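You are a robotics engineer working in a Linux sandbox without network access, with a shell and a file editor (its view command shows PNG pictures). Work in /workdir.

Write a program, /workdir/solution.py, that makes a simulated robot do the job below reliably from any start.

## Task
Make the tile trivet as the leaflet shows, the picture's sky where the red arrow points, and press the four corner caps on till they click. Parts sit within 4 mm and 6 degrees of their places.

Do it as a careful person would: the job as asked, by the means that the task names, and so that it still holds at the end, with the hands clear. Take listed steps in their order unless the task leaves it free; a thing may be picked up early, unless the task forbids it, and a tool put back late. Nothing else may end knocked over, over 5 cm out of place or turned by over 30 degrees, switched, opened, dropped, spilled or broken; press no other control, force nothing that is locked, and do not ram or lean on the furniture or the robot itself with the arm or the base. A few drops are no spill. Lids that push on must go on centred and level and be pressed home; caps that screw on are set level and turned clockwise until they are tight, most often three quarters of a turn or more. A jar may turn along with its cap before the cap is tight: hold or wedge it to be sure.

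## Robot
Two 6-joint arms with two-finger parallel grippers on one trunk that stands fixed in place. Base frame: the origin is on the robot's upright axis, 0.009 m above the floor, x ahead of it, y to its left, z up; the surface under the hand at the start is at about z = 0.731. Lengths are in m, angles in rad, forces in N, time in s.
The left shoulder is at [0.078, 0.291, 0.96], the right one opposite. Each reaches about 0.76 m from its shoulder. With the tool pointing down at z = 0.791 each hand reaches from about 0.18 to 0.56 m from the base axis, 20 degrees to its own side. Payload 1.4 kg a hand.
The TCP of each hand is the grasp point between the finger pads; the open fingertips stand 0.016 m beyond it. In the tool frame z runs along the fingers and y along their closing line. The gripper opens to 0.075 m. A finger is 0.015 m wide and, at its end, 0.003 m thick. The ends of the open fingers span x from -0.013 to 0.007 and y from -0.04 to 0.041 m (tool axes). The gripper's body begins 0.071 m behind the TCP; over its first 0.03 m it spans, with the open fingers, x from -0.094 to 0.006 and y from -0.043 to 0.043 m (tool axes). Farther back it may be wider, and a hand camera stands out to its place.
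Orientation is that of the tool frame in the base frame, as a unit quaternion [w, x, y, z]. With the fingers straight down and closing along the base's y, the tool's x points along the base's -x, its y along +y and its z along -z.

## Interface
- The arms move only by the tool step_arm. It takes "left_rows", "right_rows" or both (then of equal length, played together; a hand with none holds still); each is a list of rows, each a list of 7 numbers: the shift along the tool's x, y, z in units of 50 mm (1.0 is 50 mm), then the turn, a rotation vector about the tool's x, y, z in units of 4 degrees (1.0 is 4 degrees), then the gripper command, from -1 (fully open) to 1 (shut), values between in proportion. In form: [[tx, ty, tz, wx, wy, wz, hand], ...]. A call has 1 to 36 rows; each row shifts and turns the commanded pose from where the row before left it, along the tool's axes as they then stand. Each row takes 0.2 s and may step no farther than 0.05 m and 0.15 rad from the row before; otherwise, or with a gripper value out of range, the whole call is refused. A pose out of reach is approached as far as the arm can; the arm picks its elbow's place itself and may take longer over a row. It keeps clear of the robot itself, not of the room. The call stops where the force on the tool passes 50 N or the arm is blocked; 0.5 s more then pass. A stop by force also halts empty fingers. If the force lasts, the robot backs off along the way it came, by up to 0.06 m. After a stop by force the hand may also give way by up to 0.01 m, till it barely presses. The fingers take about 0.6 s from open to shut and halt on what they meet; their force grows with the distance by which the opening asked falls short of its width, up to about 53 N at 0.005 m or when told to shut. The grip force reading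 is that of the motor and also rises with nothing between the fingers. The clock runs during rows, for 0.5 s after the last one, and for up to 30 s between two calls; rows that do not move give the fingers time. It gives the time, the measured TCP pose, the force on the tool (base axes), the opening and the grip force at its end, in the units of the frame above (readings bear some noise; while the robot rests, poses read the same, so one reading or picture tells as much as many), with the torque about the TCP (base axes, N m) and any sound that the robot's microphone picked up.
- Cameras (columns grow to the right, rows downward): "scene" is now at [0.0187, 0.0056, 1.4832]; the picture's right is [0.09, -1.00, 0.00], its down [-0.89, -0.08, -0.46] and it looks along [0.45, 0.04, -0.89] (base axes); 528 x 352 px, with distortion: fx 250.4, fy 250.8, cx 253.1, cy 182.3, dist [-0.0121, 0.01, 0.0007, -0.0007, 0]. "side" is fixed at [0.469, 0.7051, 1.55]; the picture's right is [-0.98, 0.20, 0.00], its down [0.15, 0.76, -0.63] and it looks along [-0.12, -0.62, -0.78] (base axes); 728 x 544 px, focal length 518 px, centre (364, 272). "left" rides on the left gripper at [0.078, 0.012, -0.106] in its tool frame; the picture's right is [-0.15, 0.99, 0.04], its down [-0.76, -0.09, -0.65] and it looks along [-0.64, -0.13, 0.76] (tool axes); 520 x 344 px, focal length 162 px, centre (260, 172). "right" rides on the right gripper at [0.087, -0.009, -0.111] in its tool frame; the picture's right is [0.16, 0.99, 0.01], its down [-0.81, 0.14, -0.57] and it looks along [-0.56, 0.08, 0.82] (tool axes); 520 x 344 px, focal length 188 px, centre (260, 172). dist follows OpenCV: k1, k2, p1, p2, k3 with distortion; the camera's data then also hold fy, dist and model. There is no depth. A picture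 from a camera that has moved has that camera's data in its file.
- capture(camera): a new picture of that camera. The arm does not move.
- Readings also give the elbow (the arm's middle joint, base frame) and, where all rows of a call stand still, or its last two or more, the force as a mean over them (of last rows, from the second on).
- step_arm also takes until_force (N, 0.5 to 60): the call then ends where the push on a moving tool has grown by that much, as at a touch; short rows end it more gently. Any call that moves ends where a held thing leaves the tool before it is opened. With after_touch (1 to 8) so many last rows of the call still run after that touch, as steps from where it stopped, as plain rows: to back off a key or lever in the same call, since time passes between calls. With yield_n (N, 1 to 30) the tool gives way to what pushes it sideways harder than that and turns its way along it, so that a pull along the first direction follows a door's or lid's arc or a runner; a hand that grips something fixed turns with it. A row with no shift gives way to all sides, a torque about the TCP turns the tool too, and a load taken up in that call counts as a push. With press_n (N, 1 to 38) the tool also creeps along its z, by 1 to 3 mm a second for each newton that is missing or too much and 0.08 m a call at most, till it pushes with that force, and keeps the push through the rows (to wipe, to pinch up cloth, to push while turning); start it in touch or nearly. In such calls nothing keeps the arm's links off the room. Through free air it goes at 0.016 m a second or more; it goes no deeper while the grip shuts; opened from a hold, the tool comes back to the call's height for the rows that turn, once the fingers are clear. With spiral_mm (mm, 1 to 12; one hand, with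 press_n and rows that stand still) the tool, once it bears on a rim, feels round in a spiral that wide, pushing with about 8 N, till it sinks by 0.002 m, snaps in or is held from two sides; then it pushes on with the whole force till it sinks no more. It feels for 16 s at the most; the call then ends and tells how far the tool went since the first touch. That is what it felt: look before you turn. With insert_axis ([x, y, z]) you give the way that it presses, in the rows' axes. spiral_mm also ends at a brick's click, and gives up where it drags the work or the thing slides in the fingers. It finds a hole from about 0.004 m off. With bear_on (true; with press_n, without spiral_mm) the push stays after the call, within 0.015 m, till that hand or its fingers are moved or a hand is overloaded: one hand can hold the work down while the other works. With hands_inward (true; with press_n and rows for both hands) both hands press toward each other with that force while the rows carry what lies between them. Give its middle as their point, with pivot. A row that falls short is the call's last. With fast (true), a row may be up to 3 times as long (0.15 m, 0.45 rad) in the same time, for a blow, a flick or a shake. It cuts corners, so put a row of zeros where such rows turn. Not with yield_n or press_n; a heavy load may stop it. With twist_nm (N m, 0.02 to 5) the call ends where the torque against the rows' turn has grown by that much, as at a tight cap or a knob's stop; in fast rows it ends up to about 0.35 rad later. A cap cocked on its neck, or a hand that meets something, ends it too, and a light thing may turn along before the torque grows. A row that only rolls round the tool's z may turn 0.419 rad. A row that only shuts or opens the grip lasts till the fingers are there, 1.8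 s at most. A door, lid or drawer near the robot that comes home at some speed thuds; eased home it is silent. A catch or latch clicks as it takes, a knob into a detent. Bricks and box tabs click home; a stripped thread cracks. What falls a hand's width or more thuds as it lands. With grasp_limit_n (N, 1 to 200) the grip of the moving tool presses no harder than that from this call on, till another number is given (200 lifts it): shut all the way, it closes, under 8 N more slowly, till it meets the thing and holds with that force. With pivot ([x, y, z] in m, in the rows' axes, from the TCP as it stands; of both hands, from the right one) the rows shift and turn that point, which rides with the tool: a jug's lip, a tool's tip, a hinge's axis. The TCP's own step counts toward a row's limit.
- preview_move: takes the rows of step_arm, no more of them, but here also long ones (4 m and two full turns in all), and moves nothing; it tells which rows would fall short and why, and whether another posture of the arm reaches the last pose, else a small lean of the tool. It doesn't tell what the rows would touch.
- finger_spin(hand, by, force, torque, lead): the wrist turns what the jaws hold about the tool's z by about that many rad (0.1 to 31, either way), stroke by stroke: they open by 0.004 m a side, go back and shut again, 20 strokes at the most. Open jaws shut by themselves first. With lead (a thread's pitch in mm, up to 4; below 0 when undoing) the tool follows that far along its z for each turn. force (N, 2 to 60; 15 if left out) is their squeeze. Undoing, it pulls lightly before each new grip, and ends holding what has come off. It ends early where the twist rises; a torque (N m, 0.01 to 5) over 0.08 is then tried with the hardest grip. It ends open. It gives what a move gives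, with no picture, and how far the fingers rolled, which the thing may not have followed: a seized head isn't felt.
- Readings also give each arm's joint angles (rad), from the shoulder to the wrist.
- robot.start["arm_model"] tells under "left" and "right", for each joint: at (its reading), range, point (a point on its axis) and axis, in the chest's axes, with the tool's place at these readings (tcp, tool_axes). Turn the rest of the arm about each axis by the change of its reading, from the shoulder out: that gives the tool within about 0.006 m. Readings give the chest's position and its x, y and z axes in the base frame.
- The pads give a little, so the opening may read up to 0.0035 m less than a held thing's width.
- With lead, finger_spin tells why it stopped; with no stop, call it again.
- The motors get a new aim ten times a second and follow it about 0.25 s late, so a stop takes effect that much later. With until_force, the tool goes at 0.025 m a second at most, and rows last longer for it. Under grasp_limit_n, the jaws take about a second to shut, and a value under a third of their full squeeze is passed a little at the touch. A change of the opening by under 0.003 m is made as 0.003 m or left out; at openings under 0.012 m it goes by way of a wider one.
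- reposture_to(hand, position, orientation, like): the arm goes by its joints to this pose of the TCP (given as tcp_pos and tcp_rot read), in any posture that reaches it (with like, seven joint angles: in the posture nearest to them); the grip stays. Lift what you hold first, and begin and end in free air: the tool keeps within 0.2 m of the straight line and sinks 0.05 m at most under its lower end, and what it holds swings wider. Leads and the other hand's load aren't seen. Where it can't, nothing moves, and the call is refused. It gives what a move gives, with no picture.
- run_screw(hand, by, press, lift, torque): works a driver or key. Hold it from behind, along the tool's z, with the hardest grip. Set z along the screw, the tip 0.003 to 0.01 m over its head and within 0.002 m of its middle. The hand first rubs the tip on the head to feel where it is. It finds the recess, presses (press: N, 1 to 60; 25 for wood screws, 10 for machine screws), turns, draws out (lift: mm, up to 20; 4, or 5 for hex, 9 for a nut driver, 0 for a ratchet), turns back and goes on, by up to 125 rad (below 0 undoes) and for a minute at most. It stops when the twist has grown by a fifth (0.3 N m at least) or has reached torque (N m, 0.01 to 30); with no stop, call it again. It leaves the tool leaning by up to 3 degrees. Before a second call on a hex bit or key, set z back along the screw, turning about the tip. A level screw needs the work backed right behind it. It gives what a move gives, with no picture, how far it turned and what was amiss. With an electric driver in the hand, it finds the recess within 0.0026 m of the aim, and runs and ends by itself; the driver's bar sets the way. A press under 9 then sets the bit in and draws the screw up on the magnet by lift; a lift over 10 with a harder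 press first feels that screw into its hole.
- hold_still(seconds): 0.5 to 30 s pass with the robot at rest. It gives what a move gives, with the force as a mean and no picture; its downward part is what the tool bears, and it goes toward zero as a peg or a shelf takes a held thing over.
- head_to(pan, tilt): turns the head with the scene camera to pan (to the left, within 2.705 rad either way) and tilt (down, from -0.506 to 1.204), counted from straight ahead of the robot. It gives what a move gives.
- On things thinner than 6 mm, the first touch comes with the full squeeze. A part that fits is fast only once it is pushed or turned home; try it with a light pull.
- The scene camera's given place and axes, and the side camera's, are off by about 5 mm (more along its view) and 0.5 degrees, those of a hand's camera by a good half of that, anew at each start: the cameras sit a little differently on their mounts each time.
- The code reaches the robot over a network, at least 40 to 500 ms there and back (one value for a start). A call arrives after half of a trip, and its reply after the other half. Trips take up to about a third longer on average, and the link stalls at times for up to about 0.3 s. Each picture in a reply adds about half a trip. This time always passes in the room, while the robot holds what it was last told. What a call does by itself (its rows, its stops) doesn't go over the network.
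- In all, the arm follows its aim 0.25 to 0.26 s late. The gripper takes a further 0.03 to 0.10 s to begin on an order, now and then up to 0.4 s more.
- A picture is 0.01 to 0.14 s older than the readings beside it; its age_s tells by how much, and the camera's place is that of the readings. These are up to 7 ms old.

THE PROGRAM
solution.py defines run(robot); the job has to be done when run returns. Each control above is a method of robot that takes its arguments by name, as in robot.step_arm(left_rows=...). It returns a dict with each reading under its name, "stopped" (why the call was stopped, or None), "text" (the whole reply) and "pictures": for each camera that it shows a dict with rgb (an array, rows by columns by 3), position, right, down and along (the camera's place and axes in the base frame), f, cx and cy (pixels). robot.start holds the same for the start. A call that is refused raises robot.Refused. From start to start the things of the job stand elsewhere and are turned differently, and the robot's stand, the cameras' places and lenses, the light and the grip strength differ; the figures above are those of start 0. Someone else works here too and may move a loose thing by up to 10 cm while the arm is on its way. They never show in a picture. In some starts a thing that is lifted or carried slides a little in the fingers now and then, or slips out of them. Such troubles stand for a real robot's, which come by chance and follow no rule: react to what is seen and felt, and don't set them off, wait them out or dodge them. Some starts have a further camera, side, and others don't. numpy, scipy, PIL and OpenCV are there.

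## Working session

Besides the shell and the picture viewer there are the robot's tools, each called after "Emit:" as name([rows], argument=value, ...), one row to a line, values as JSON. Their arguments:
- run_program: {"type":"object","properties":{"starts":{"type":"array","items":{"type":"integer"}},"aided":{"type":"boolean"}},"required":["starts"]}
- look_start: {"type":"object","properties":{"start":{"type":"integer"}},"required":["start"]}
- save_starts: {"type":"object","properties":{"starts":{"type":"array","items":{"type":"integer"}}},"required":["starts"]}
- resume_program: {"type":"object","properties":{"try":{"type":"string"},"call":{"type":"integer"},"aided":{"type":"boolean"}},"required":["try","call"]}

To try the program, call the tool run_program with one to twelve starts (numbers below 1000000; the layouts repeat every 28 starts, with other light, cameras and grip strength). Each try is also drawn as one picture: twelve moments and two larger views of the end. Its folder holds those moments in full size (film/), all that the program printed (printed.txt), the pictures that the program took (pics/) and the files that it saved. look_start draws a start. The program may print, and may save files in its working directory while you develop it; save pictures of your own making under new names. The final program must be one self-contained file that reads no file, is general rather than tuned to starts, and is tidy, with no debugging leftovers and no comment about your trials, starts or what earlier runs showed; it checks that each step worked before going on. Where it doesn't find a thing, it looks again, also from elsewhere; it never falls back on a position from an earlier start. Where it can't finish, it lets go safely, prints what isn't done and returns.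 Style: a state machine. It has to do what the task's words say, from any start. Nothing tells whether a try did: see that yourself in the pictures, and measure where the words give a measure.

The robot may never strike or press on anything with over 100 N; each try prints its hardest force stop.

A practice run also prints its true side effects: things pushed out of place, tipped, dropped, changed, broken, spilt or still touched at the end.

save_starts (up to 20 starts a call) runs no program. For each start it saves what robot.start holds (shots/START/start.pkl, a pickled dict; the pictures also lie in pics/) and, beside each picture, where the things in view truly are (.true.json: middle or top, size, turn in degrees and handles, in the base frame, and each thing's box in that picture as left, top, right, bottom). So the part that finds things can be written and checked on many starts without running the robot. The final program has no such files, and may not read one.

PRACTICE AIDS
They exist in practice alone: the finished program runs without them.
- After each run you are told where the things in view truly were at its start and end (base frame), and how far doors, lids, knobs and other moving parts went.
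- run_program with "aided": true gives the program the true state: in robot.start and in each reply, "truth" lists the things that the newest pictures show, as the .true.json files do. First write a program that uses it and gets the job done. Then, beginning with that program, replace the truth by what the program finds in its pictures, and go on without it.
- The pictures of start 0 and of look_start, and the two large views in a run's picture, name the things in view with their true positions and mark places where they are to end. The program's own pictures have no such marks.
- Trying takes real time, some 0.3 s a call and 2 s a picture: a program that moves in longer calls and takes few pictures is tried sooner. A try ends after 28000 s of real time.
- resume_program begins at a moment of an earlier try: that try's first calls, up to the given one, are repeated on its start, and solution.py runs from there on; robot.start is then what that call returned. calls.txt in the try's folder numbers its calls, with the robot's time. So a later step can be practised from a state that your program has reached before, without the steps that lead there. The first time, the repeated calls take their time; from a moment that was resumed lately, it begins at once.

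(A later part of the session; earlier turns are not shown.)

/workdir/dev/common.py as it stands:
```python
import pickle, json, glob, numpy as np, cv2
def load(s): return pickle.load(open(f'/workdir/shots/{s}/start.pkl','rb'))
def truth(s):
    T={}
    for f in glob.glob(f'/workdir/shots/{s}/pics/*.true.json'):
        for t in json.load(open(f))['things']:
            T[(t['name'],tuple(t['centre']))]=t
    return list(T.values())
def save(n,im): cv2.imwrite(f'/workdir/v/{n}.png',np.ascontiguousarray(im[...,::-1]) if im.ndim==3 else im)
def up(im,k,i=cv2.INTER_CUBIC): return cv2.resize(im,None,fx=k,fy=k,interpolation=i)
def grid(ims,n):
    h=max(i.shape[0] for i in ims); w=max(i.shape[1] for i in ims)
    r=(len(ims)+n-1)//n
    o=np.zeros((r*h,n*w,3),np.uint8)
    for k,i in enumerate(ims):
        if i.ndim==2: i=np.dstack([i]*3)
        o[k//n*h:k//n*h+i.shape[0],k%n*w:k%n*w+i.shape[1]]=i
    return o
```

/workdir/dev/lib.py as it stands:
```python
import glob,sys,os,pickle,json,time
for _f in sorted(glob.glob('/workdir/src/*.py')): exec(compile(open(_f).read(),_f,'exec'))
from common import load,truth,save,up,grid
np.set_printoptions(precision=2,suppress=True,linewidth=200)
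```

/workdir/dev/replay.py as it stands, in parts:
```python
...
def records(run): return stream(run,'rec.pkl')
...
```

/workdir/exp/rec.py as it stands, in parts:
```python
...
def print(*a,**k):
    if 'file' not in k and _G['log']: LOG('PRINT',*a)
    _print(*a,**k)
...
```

```bash
cd /workdir && ./lg 023_start3 1000 1092 'STATE|fit board|travel|search board|!!|MISPL'| cut -c1-150; cd dev; python - <<'EOF'
from rv import *
print([(n,k['camera']) for n,name,k,r in records('023_start3') if name=='capture' and 1060<n<1115])
EOF
```

```text
1005 fit board [0.3 0.4 0.3 0 -0.1 0.1] 0.72
1005 search board [0 0 0] 0.72
1005 fit board [0.3 0.4 0.3 0 -0.1 0.1] 0.72
1005 MISPL tile 3 of row 3 [-0.3 0 -1.2] 0.95
1005 STATE survey tile 4 of row 3 t=1483 real=1422
1005 travel left [200 560 976] [1.1 0.3 1.5 1.3 0 0]
1008 fit board [-0.3 -1.9 0 0 0 -0.2] 0.72
1008 STATE plan tile 4 of row 3 t=1489 real=1427
1008 STATE move_over tile 4 of row 3 t=1489 real=1427
1008 STATE move 5.32 right tile 4 of row 3 [594.8 -123.1] 72 -> [560 -160] 120 tilt -30.0
1008 travel right [586.7 -120.5 797] [0.4 1 1.1 0.6 -0.3 -0.7]
1021 travel right [552.4 -163.8 796.2] [0.3 0.8 1.5 0.2 0.1 0.2]
1028 STATE survey tile 4 of row 3 t=1516 real=1449
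1028 travel right [200 -560 976] [-1.1 0.2 1.6 1.3 0 0]
1031 fit board [0 -1.5 0 0 0 -0.6] 0.72
1031 STATE plan tile 4 of row 3 t=1522 real=1453
1031 STATE build tile 4 of row 3 t=1522 real=1453
1031 STATE move 0.06 right tile 4 of row 3 [561.2 -158] 120 -> [394 38.6] -63 tilt -0.0
1031 travel right [563.2 -161.5 795.7] [0.4 1.1 0.8 1.1 0 1.7]
1041 travel right [391.8 43.2 799.5] [0.7 0.9 1.3 0.9 0 -1.8]
1044 fit board [-0.4 -0.6 0.3 0 -0.1 0.3] 0.88
1046 fit board [-0.4 0.6 -0.2 -0.1 -0.2 -0.2] 0.87
1047 fit board [0 0.1 -0.1 -0.1 -0.1 0] 0.89
1050 fit board [0.8 0.3 -0.6 0 -0.1 0.6] 0.87
1052 fit board [1.6 -0.1 -0.9 0 -0.1 0.6] 0.85
1059 travel right [350.9 16 787] [0.7 0.7 1.6 0.7 0 -1.8]
1062 fit board [-0.6 -0.2 -0.3 -0.1 -0.1 0] 0.9
1069 fit board [-0.4 0.9 -0.2 -0.2 -0.2 -0.6] 0.88
1069 MISPL tile 4 of row 3 [0.1 -0.1 -0.9] 0.8
1069 STATE survey long rail t=1574 real=1511
1069 travel right [200 -560 976] [-1.1 0.2 1.6 1.3 0 0]
1072 fit board [-1.8 -1.3 0 0 0 0.3] 0.72
1072 STATE plan long rail t=1580 real=1516
1072 STATE inspect long rail t=1580 real=1516
1074 travel left [432.1 44.5 917.2] [-0.7 0.4 1.7 0.6 0 -1.9]
1077 fit board [-0.7 -0.7 0.4 -0.1 0 -0.2] 0.87
1077 MISPL tile 1 of row 1 [-0.8 0.7 -0.2] 0.96
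1077 MISPL tile 2 of row 1 [0.2 0.6 -0.1] 0.97
1077 MISPL tile 3 of row 1 [0.4 0.5 -0.1] 0.95
1077 MISPL tile 4 of row 1 [0 0.4 -0.1] 0.9
1077 MISPL tile 1 of row 2 [-0.8 1.1 -0.1] 0.93
1077 MISPL tile 2 of row 2 [0.8 0.1 2.4] 0.93
1077 MISPL tile 3 of row 2 [0.3 -0.5 0.2] 0.9
1077 MISPL tile 4 of row 2 [0 1.4 -0.2] 0.87
1077 MISPL tile 1 of row 3 [-1.5 0 0] 0.87
1077 MISPL tile 2 of row 3 [0.8 0.4 0.7] 0.93
1077 MISPL tile 3 of row 3 [0.4 0 -0.4] 0.91
1077 MISPL tile 4 of row 3 [0.1 -0.2 -0.1] 0.75
1077 STATE survey long rail t=1591 real=1523
1077 travel left [200 560 976] [1.1 0.3 1.5 1.3 0 0]
1080 fit board [-2.2 -0.7 0 0 0 0.3] 0.71
1080 STATE plan long rail t=1601 real=1530
1080 STATE build long rail t=1601 real=1530
1080 STATE move 0.2 left long rail [520 461.8] -15 -> [331 84.2] -63 tilt -0.0
1080 travel left [485.7 471 795.7] [0.3 1.1 1 1.1 0 -0.6]
1092 travel left [315.5 114.3 800.9] [-0.7 0.5 1.9 0.7 0 -0.4]
[(1062, 'right'), (1069, 'right'), (1072, 'scene'), (1074, 'left'), (1077, 'left'), (1080, 'scene'), (1083, 'left'), (1085, 'left'), (1087, 'left'), (1092, 'left'), (1095, 'left'), (1108, 'scene'), (1110, 'scene'), (1112, 'scene'), (1114, 'scene')]
```

```bash
cd /workdir/dev; python replay.py 023_start3 0,0,520,344,1.25,3 -1080 -1092 1095 -1108 1117 1130
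```

```text
(no output)
```

View /workdir/v/a.png

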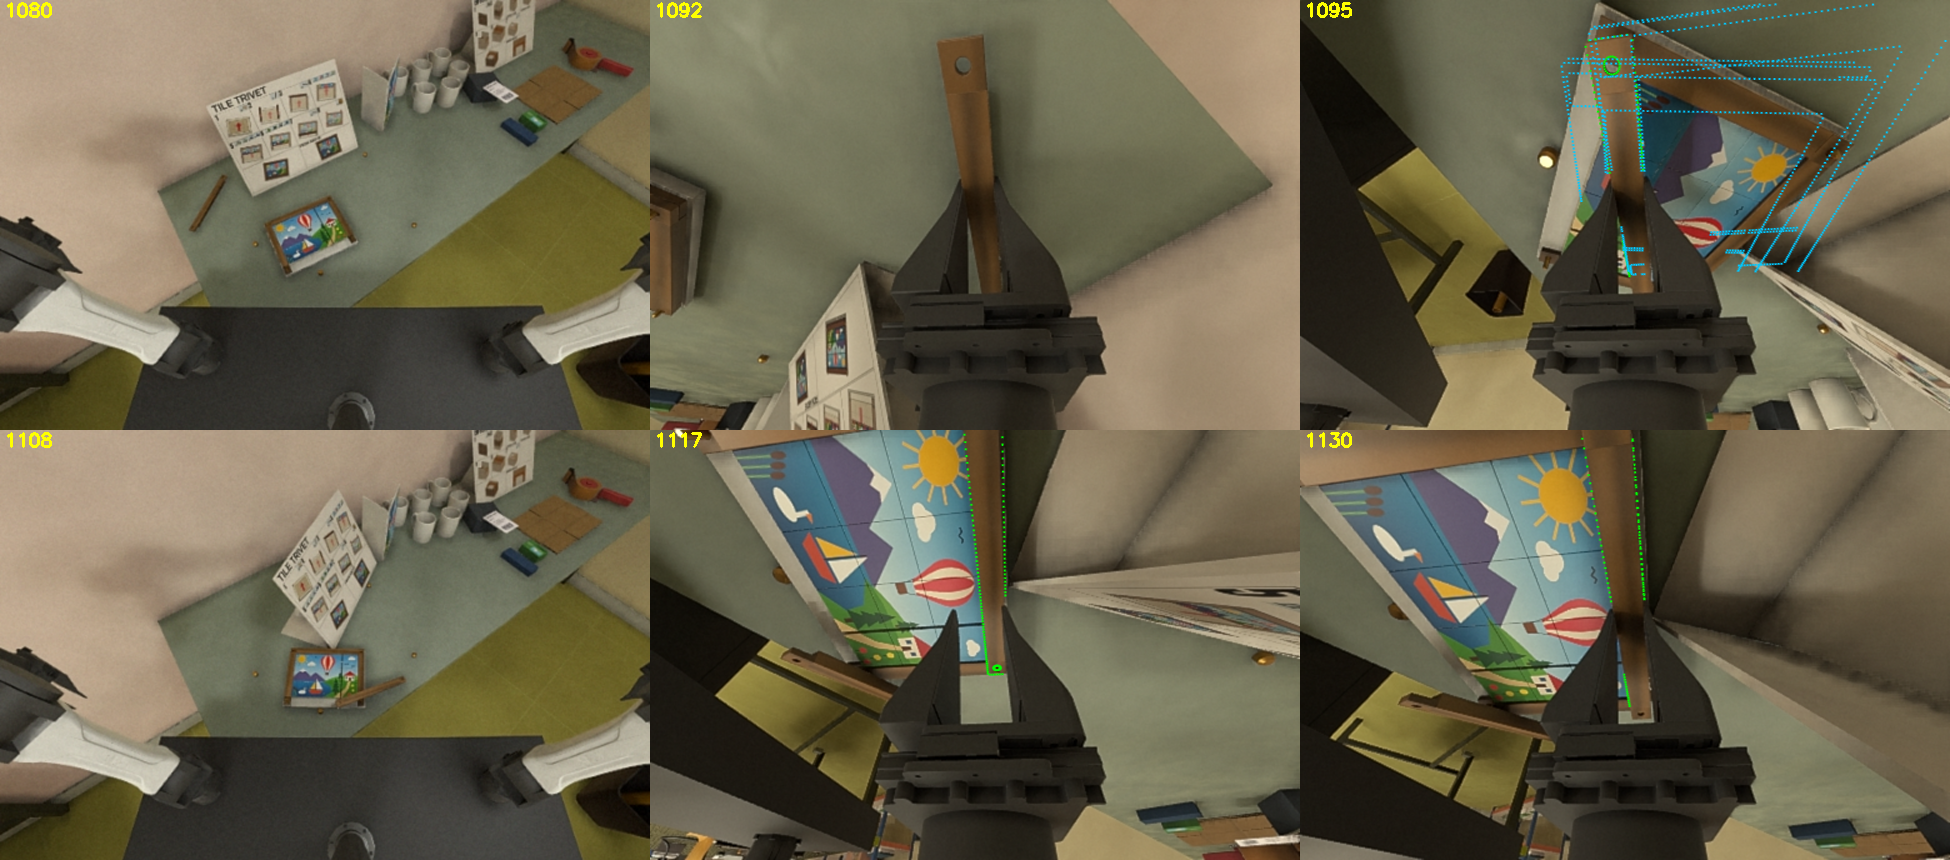

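```bash
cd /workdir && ./lg 023_start13 0 9999 'PRINT Set|!!|FOUND|STATE +move.*tile 4 of row 2' | cut -c1-130| head -24; n=$(./lg 023_start13 0 9999 'fingers missed' | head -1 | cut -d' ' -f1); ./lg 023_start13 $((n-32)) $((n)) | grep -v offset | cut -c1-150; ./lg 023_start3 190 195;  n=$(./lg 023_start22 0 9999 'not get over' | head -1 | cut -d' ' -f1); ./lg 023_start22 $((n-6)) $((n+14)) 
```

```text
89 FOUND 1 0.68 t1r1 653,161,0 53 0.84; t2r1 482,-614,0 -129 0.90; t3r1 404,-380,0 159 0.92; t4r1 648,52,0 63 0.88; t1r2 556,20,0 
127 FOUND 1 0.68 long rail 327,-21,0 83 0.87
334 !! stopped in row 3 (right hand): the held thing left the tool; the commanded pose is now the measured one []
334 PRINT Setback: stopped in row 3 (right hand): the held thing left the tool; the commanded pose is now the measured one
696 STATE move 0.06 right tile 4 of row 2 [408.6 -504.5] -144 -> [481.6 -262.9] -80 tilt -0.0
707 !! stopped in row 11 (right hand): the held thing left the tool; the commanded pose is now the measured one []
707 PRINT Setback: stopped in row 11 (right hand): the held thing left the tool; the commanded pose is now the measured one
712 FOUND 1 0.68 t4r2 482,-269,13 -75 0.81
712 STATE move 7.4 right tile 4 of row 2 [482.6 -269.7] -75 -> [467.3 -256.9] -75 tilt -0.0
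717 PRINT Setback: the tile 4 of row 2 is not where it was seen
722 FOUND 1 0.68 t4r2 482,-269,13 -75 0.81
722 STATE move 7.4 right tile 4 of row 2 [482.6 -269.7] -75 -> [467.3 -256.9] -75 tilt -5.0
736 STATE move_over tile 4 of row 2 t=991 real=977
736 STATE move 4.41 right tile 4 of row 2 [464.8 -253.8] -79 -> [320 -240] -60 tilt -0.0
749 PRINT Setback: the fingers missed the tile 4 of row 2
756 STATE move_over tile 4 of row 2 t=1022 real=1014
756 STATE move 11.3 right tile 4 of row 2 [476.8 -264.3] -80 -> [320 -240] -60 tilt -0.0
769 PRINT Setback: the fingers missed the tile 4 of row 2
775 STATE move_over tile 4 of row 2 t=1047 real=1046
775 STATE move 10.47 right tile 4 of row 2 [483 -259.9] -80 -> [320 -240] -60 tilt -0.0
790 PRINT Setback: the fingers missed the tile 4 of row 2
796 STATE move_over tile 4 of row 2 t=1073 real=1075
796 STATE move 8.89 right tile 4 of row 2 [483 -258.9] -80 -> [320 -240] -60 tilt -0.0
809 PRINT Setback: the fingers missed the tile 4 of row 2
717 search tile [-3 1.5 0] 0.51
717 fit tile [-0.5 0.3 0 0 0 2.6] 0.54
717 PRINT Setback: the tile 4 of row 2 is not where it was seen
717 STATE recover tile 4 of row 2 t=962 real=946
717 let_go
718 grip 6.0 5.9 [-1.2 -0.1 -1.1]
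719 go [0 0 25] left [0.1 0 1.4] [0 0 -0.1]
719 STATE survey tile 4 of row 2 t=965 real=948
719 travel right [200 -560 976] [-1.1 0.2 1.6 1.3 0 0]
721 go [-0.6 1.3 -0.7] left [0.7 -0.6 -1] [-0.1 -0.1 -0.3]
722 fit board [1.6 0.1 0 0 0 0] 0.66
722 FOUND 1 0.68 t4r2 482,-269,13 -75 0.81
722 STATE plan tile 4 of row 2 t=970 real=953
722 STATE draw_in tile 4 of row 2 t=970 real=954
722 STATE move 7.4 right tile 4 of row 2 [482.6 -269.7] -75 -> [467.3 -256.9] -75 tilt -5.0
722 drag
722 travel right [480.6 -261.6 835.9] [0 0.7 1.5 0.9 -0.1 -1.3]
724 go [0 -3.8 -1.7] left [-0.5 1.5 1] [-0.2 0.1 -0.4]
725 search tile [1.5 -1.5 -6] 0.81
725 fit tile [-1 0 0.9 0 0 -0.5] 0.61
726 go [-1.8 3.7 -28.4] left [1.7 -0.9 0.3] [-0.1 0 0.1]
727 search tile [1.5 0 0] 0.53
727 fit tile [0.4 -0.5 0.7 0 0 -1.8] 0.74
728 go [1.1 0.1 -5.7] left [-0.3 0.2 -1.1] [0.3 0.1 0.1]
729 go [-0.3 0.2 -9.1] left [0.4 -0.1 -3.4] [0.1 0.1 -0.1]
730 press 3.0 [-0.3 0 -0.7] [0.2 0 -0.1] [-0.6 0.2 6.2] 0.0 False
731 nudge [-18.4 15.4 0] -> [-11.8 10.6 -4.3] [-0.8 -0.3 0.6] [1.2 -2 3.1]
732 press 0 [-4 4 1.4] [0.6 0.5 -0.4] [2.1 0.1 -1.3] 0.0 False
733 go [0 0 30] left [2.4 -0.6 1.6] [-0.4 -0.1 0.2]
733 STATE survey tile 4 of row 2 t=986 real=972
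733 travel right [200 -560 976] [-1.1 0.2 1.6 1.3 0 0]
735 go [0 -0.5 -1.7] left [0.7 -0.6 0.8] [0.1 -0.3 0.1]
736 fit board [1.6 0 0 0 0 0.1] 0.64
736 STATE plan tile 4 of row 2 t=991 real=976
736 STATE move_over tile 4 of row 2 t=991 real=977
736 STATE move 4.41 right tile 4 of row 2 [464.8 -253.8] -79 -> [320 -240] -60 tilt -0.0
736 pick
736 travel right [465.6 -257.7 830.4] [0.2 0.6 1.6 0.9 0 1.6]
738 go [0.9 0.8 1.7] left [0.3 0.3 0.7] [0.1 -0.1 0]
739 search tile [12 9 0] 0.8
739 fit tile [-0.1 -0.2 0 0 0 0.1] 0.98
740 go [12.1 -9.5 -29.5] left [-1.1 -0.1 -1.6] [-0.3 -0.4 0]
741 search tile [0 0 3] 0.76
741 fit tile [-0.3 0 -0.4 0 0 -1.4] 0.91
742 go [-1 -0.8 -16.8] left [-1 -0.5 -4.8] [-0.1 0.2 -0.2]
743 go [-1 -0.5 -4.8] left [-1 1 -4.6] [-0.2 -0.3 -0.3]
744 go [-1 1 -4.6] left [-1.2 0.4 -4] [-0.4 -0.1 -0.1]
745 go [-1.2 0.4 -4] left [-1.2 0 -3.7] [-0.4 -0.1 -0.1]
746 go [-1.2 0 -3.7] left [-1 -0.3 -3.5] [-0.1 0 0]
747 go [-1 -0.3 -3.5] left [-1 0.2 -3.4] [-0.3 -0.2 0]
748 go [-1 0.2 -3.4] left [-1.1 0.4 -3.2] [-0.3 -0.3 -0.2]
749 grip 0.0 0.0 [-1.6 -1.2 -0.1]
749 PRINT Setback: the fingers missed the tile 4 of row 2
749 STATE recover tile 4 of row 2 t=1010 real=1001
749 let_go
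190 fit board [-1.8 -0.7 0 0 0 0] 0.86
190 STATE plan short rail t=309 real=318
190 STATE build short rail t=309 real=318
190 STATE move 2.07 right short rail [603.9 -263.9] -45 -> [450.5 30.7] 28 tilt -15.0
190 pick
190 travel right [593.3 -253.3 797] [0.1 1.2 0.7 1 -0.2 -0.9]
192 go [0.5 0 -1] left [0.2 -0.2 0.8] [0 0.1 0]
193 search rail [1.5 7.5 0] 0.82
193 fit rail [0.4 0.4 -1.4 0.1 0.1 0.2] 0.94
194 go [11.8 -2.1 -27.3] left [-0.7 -1.2 1.9] [-0.2 -0.4 0]
195 search rail [-3 6 0] 0.81
195 fit rail [-0.8 -0.5 1.4 -0.1 -0.1 0] 0.89
195 PRINT Setback: the hand does not get over the short rail
195 STATE recover short rail t=317 real=326
195 let_go
160 go [0.8 1.2 -0.1] left [0.5 0.5 -0.8] [0 0.2 0]
161 fit board [-1.5 -1.5 0 0 0 0.6] 0.81
161 STATE plan short rail t=282 real=277
161 STATE move_over short rail t=282 real=278
161 STATE move 9.42 left short rail [601.3 263.7] 78 -> [460 460] -75 tilt -45.0
161 pick
161 travel left [613.1 320.7 797.8] [-0.1 1.3 0.6 1.1 0.8 1.5]
163 go [0.8 -1.4 -2.9] left [0.4 -0.7 0.8] [0.1 0.1 -0.1]
164 search rail [-13.5 -6 0] 0.7
164 fit rail [2.6 0.3 2.1 0.1 -0.1 0] 0.76
165 go [5.6 -3.8 -23.2] left [-0.4 1.2 1.3] [0.1 -0.2 -0.1]
166 search rail [-7.5 -4.5 0] 0.66
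166 fit rail [-1.9 -0.1 1.8 0 0 0.3] 0.92
166 PRINT Setback: the hand does not get over the short rail
166 STATE recover short rail t=291 real=285
166 let_go
167 grip 34.1 34.0 [0.2 -0.3 1.2]
168 go [0 0 25] left [3.5 -0.1 2.6] [0.1 -0.1 0]
168 STATE survey short rail t=294 real=287
168 travel left [200 560 976] [1.1 0.2 1.6 1.3 0 0]
170 go [-2.3 -0.1 1.9] left [1.2 -2 -1.3] [0 0.7 0]
171 fit board [-1.4 -1.5 0 0 0 0.5] 0.81
171 STATE plan short rail t=299 real=293
171 STATE build short rail t=299 real=294
171 STATE move 5.57 left short rail [591.8 260.4] 79 -> [460.9 41.1] 2 tilt -25.0
171 pick
171 travel left [588.1 240.6 803] [-0.2 1.2 0.6 1.3 0.4 1.6]
173 go [0.5 2.7 -3.7] left [0.4 1.2 0.3] [0 0 0.1]
174 search rail [-15 -13.5 -1] 0.76
174 fit rail [0.6 -0.1 -0.3 -0.1 -0.1 0.1] 0.66
174 PRINT Setback: the hand does not get over the short rail
174 STATE recover short rail t=306 real=299
174 let_go
175 grip 34.1 34.0 [-0.4 0 -1]
176 go [0 0 25] left [-0.6 0.1 -0.5] [-0.1 0 0.3]
176 STATE survey short rail t=310 real=301
176 travel left [200 560 976] [1.1 0.2 1.6 1.3 0 0]
178 go [-3 0.2 -1.1] left [1.8 -0.6 -0.7] [-0.3 -0.1 0.4]
179 fit board [-1.5 -1.5 0 0 0 0.1] 0.81
179 STATE plan short rail t=315 real=306
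179 STATE draw_in short rail t=315 real=307
179 STATE move 8.76 left short rail [604.3 252.4] 78 -> [588.9 265.3] 78 tilt 0.0
179 drag
179 travel left [600.4 254.2 812.7] [-0.2 1 0.9 1 -0.1 -1.8]
```

```bash
cd /workdir; ./lg 023_start13 756 830 'fit tile|search tile|grip|STATE +move |go \[.* -1[0-9]' | head -40; cd dev; python replay.py 023_start13 110,40,410,290,2,3 715 717 725 739 741 761
```

```text
756 STATE move 11.3 right tile 4 of row 2 [476.8 -264.3] -80 -> [320 -240] -60 tilt -0.0
759 search tile [-1.5 6 3] 0.77
759 fit tile [0.3 -0.3 0.4 0 0 0.1] 0.84
761 search tile [-3 0 3] 0.76
761 fit tile [0 0.1 0 0 0 -0.2] 0.89
762 go [0.6 1.8 -15] left [-0.6 0.8 -4.7] [0.3 -0.1 -0.1]
769 grip 0.0 0.0 [-0.5 1 0.2]
770 grip 6.0 5.9 [-0.3 0.5 2.2]
775 STATE move 10.47 right tile 4 of row 2 [483 -259.9] -80 -> [320 -240] -60 tilt -0.0
778 search tile [-1.5 0 3] 0.76
778 fit tile [-0.4 -0.1 0.1 0 0 -0.1] 0.88
780 search tile [-1.5 0 3] 0.76
780 fit tile [0.3 0.1 0.2 0 -0.1 -0.6] 0.88
782 search tile [0 1.5 3] 0.76
782 fit tile [0 -0.4 0.6 0 0 -0.4] 0.81
783 go [1 -0.3 -12.5] left [-0.3 -0.3 -3.7] [0.1 0 0.2]
790 grip 0.0 0.0 [-1 -1 0.4]
791 grip 6.0 5.9 [-0.4 1.2 1.9]
796 STATE move 8.89 right tile 4 of row 2 [483 -258.9] -80 -> [320 -240] -60 tilt -0.0
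799 search tile [3 -1.5 3] 0.79
799 fit tile [-0.3 0.6 0 0 0 0] 0.97
801 search tile [0 0 3] 0.77
801 fit tile [0.1 -0.1 0.8 0 0 -0.1] 0.87
803 search tile [0 0 3] 0.76
803 fit tile [-0.3 -0.5 0.5 0 0 -0.3] 0.96
804 go [0 0.3 -13.2] left [-0.6 -2.3 -2.5] [0 -0.2 0.1]
809 grip 0.0 0.0 [-2.3 -4.3 0.2]
810 grip 6.0 5.9 [2 -0.1 0.2]
815 STATE move 7.03 right tile 4 of row 2 [484.8 -265.1] -80 -> [320 -240] -60 tilt -0.0
818 search tile [0 0 0] 0.77
818 fit tile [0.5 0.2 -0.7 0 0 0] 0.93
820 search tile [0 1.5 0] 0.73
820 fit tile [0.9 0.4 0.4 0 0 -0.8] 1.0
821 go [0.9 -1.3 -14.5] left [0.8 1.4 -2.7] [0.1 0 -0.5]
826 grip 0.0 0.0 [1.5 -1.1 0.4]
827 grip 6.0 5.9 [1.3 0.2 0.1]
```

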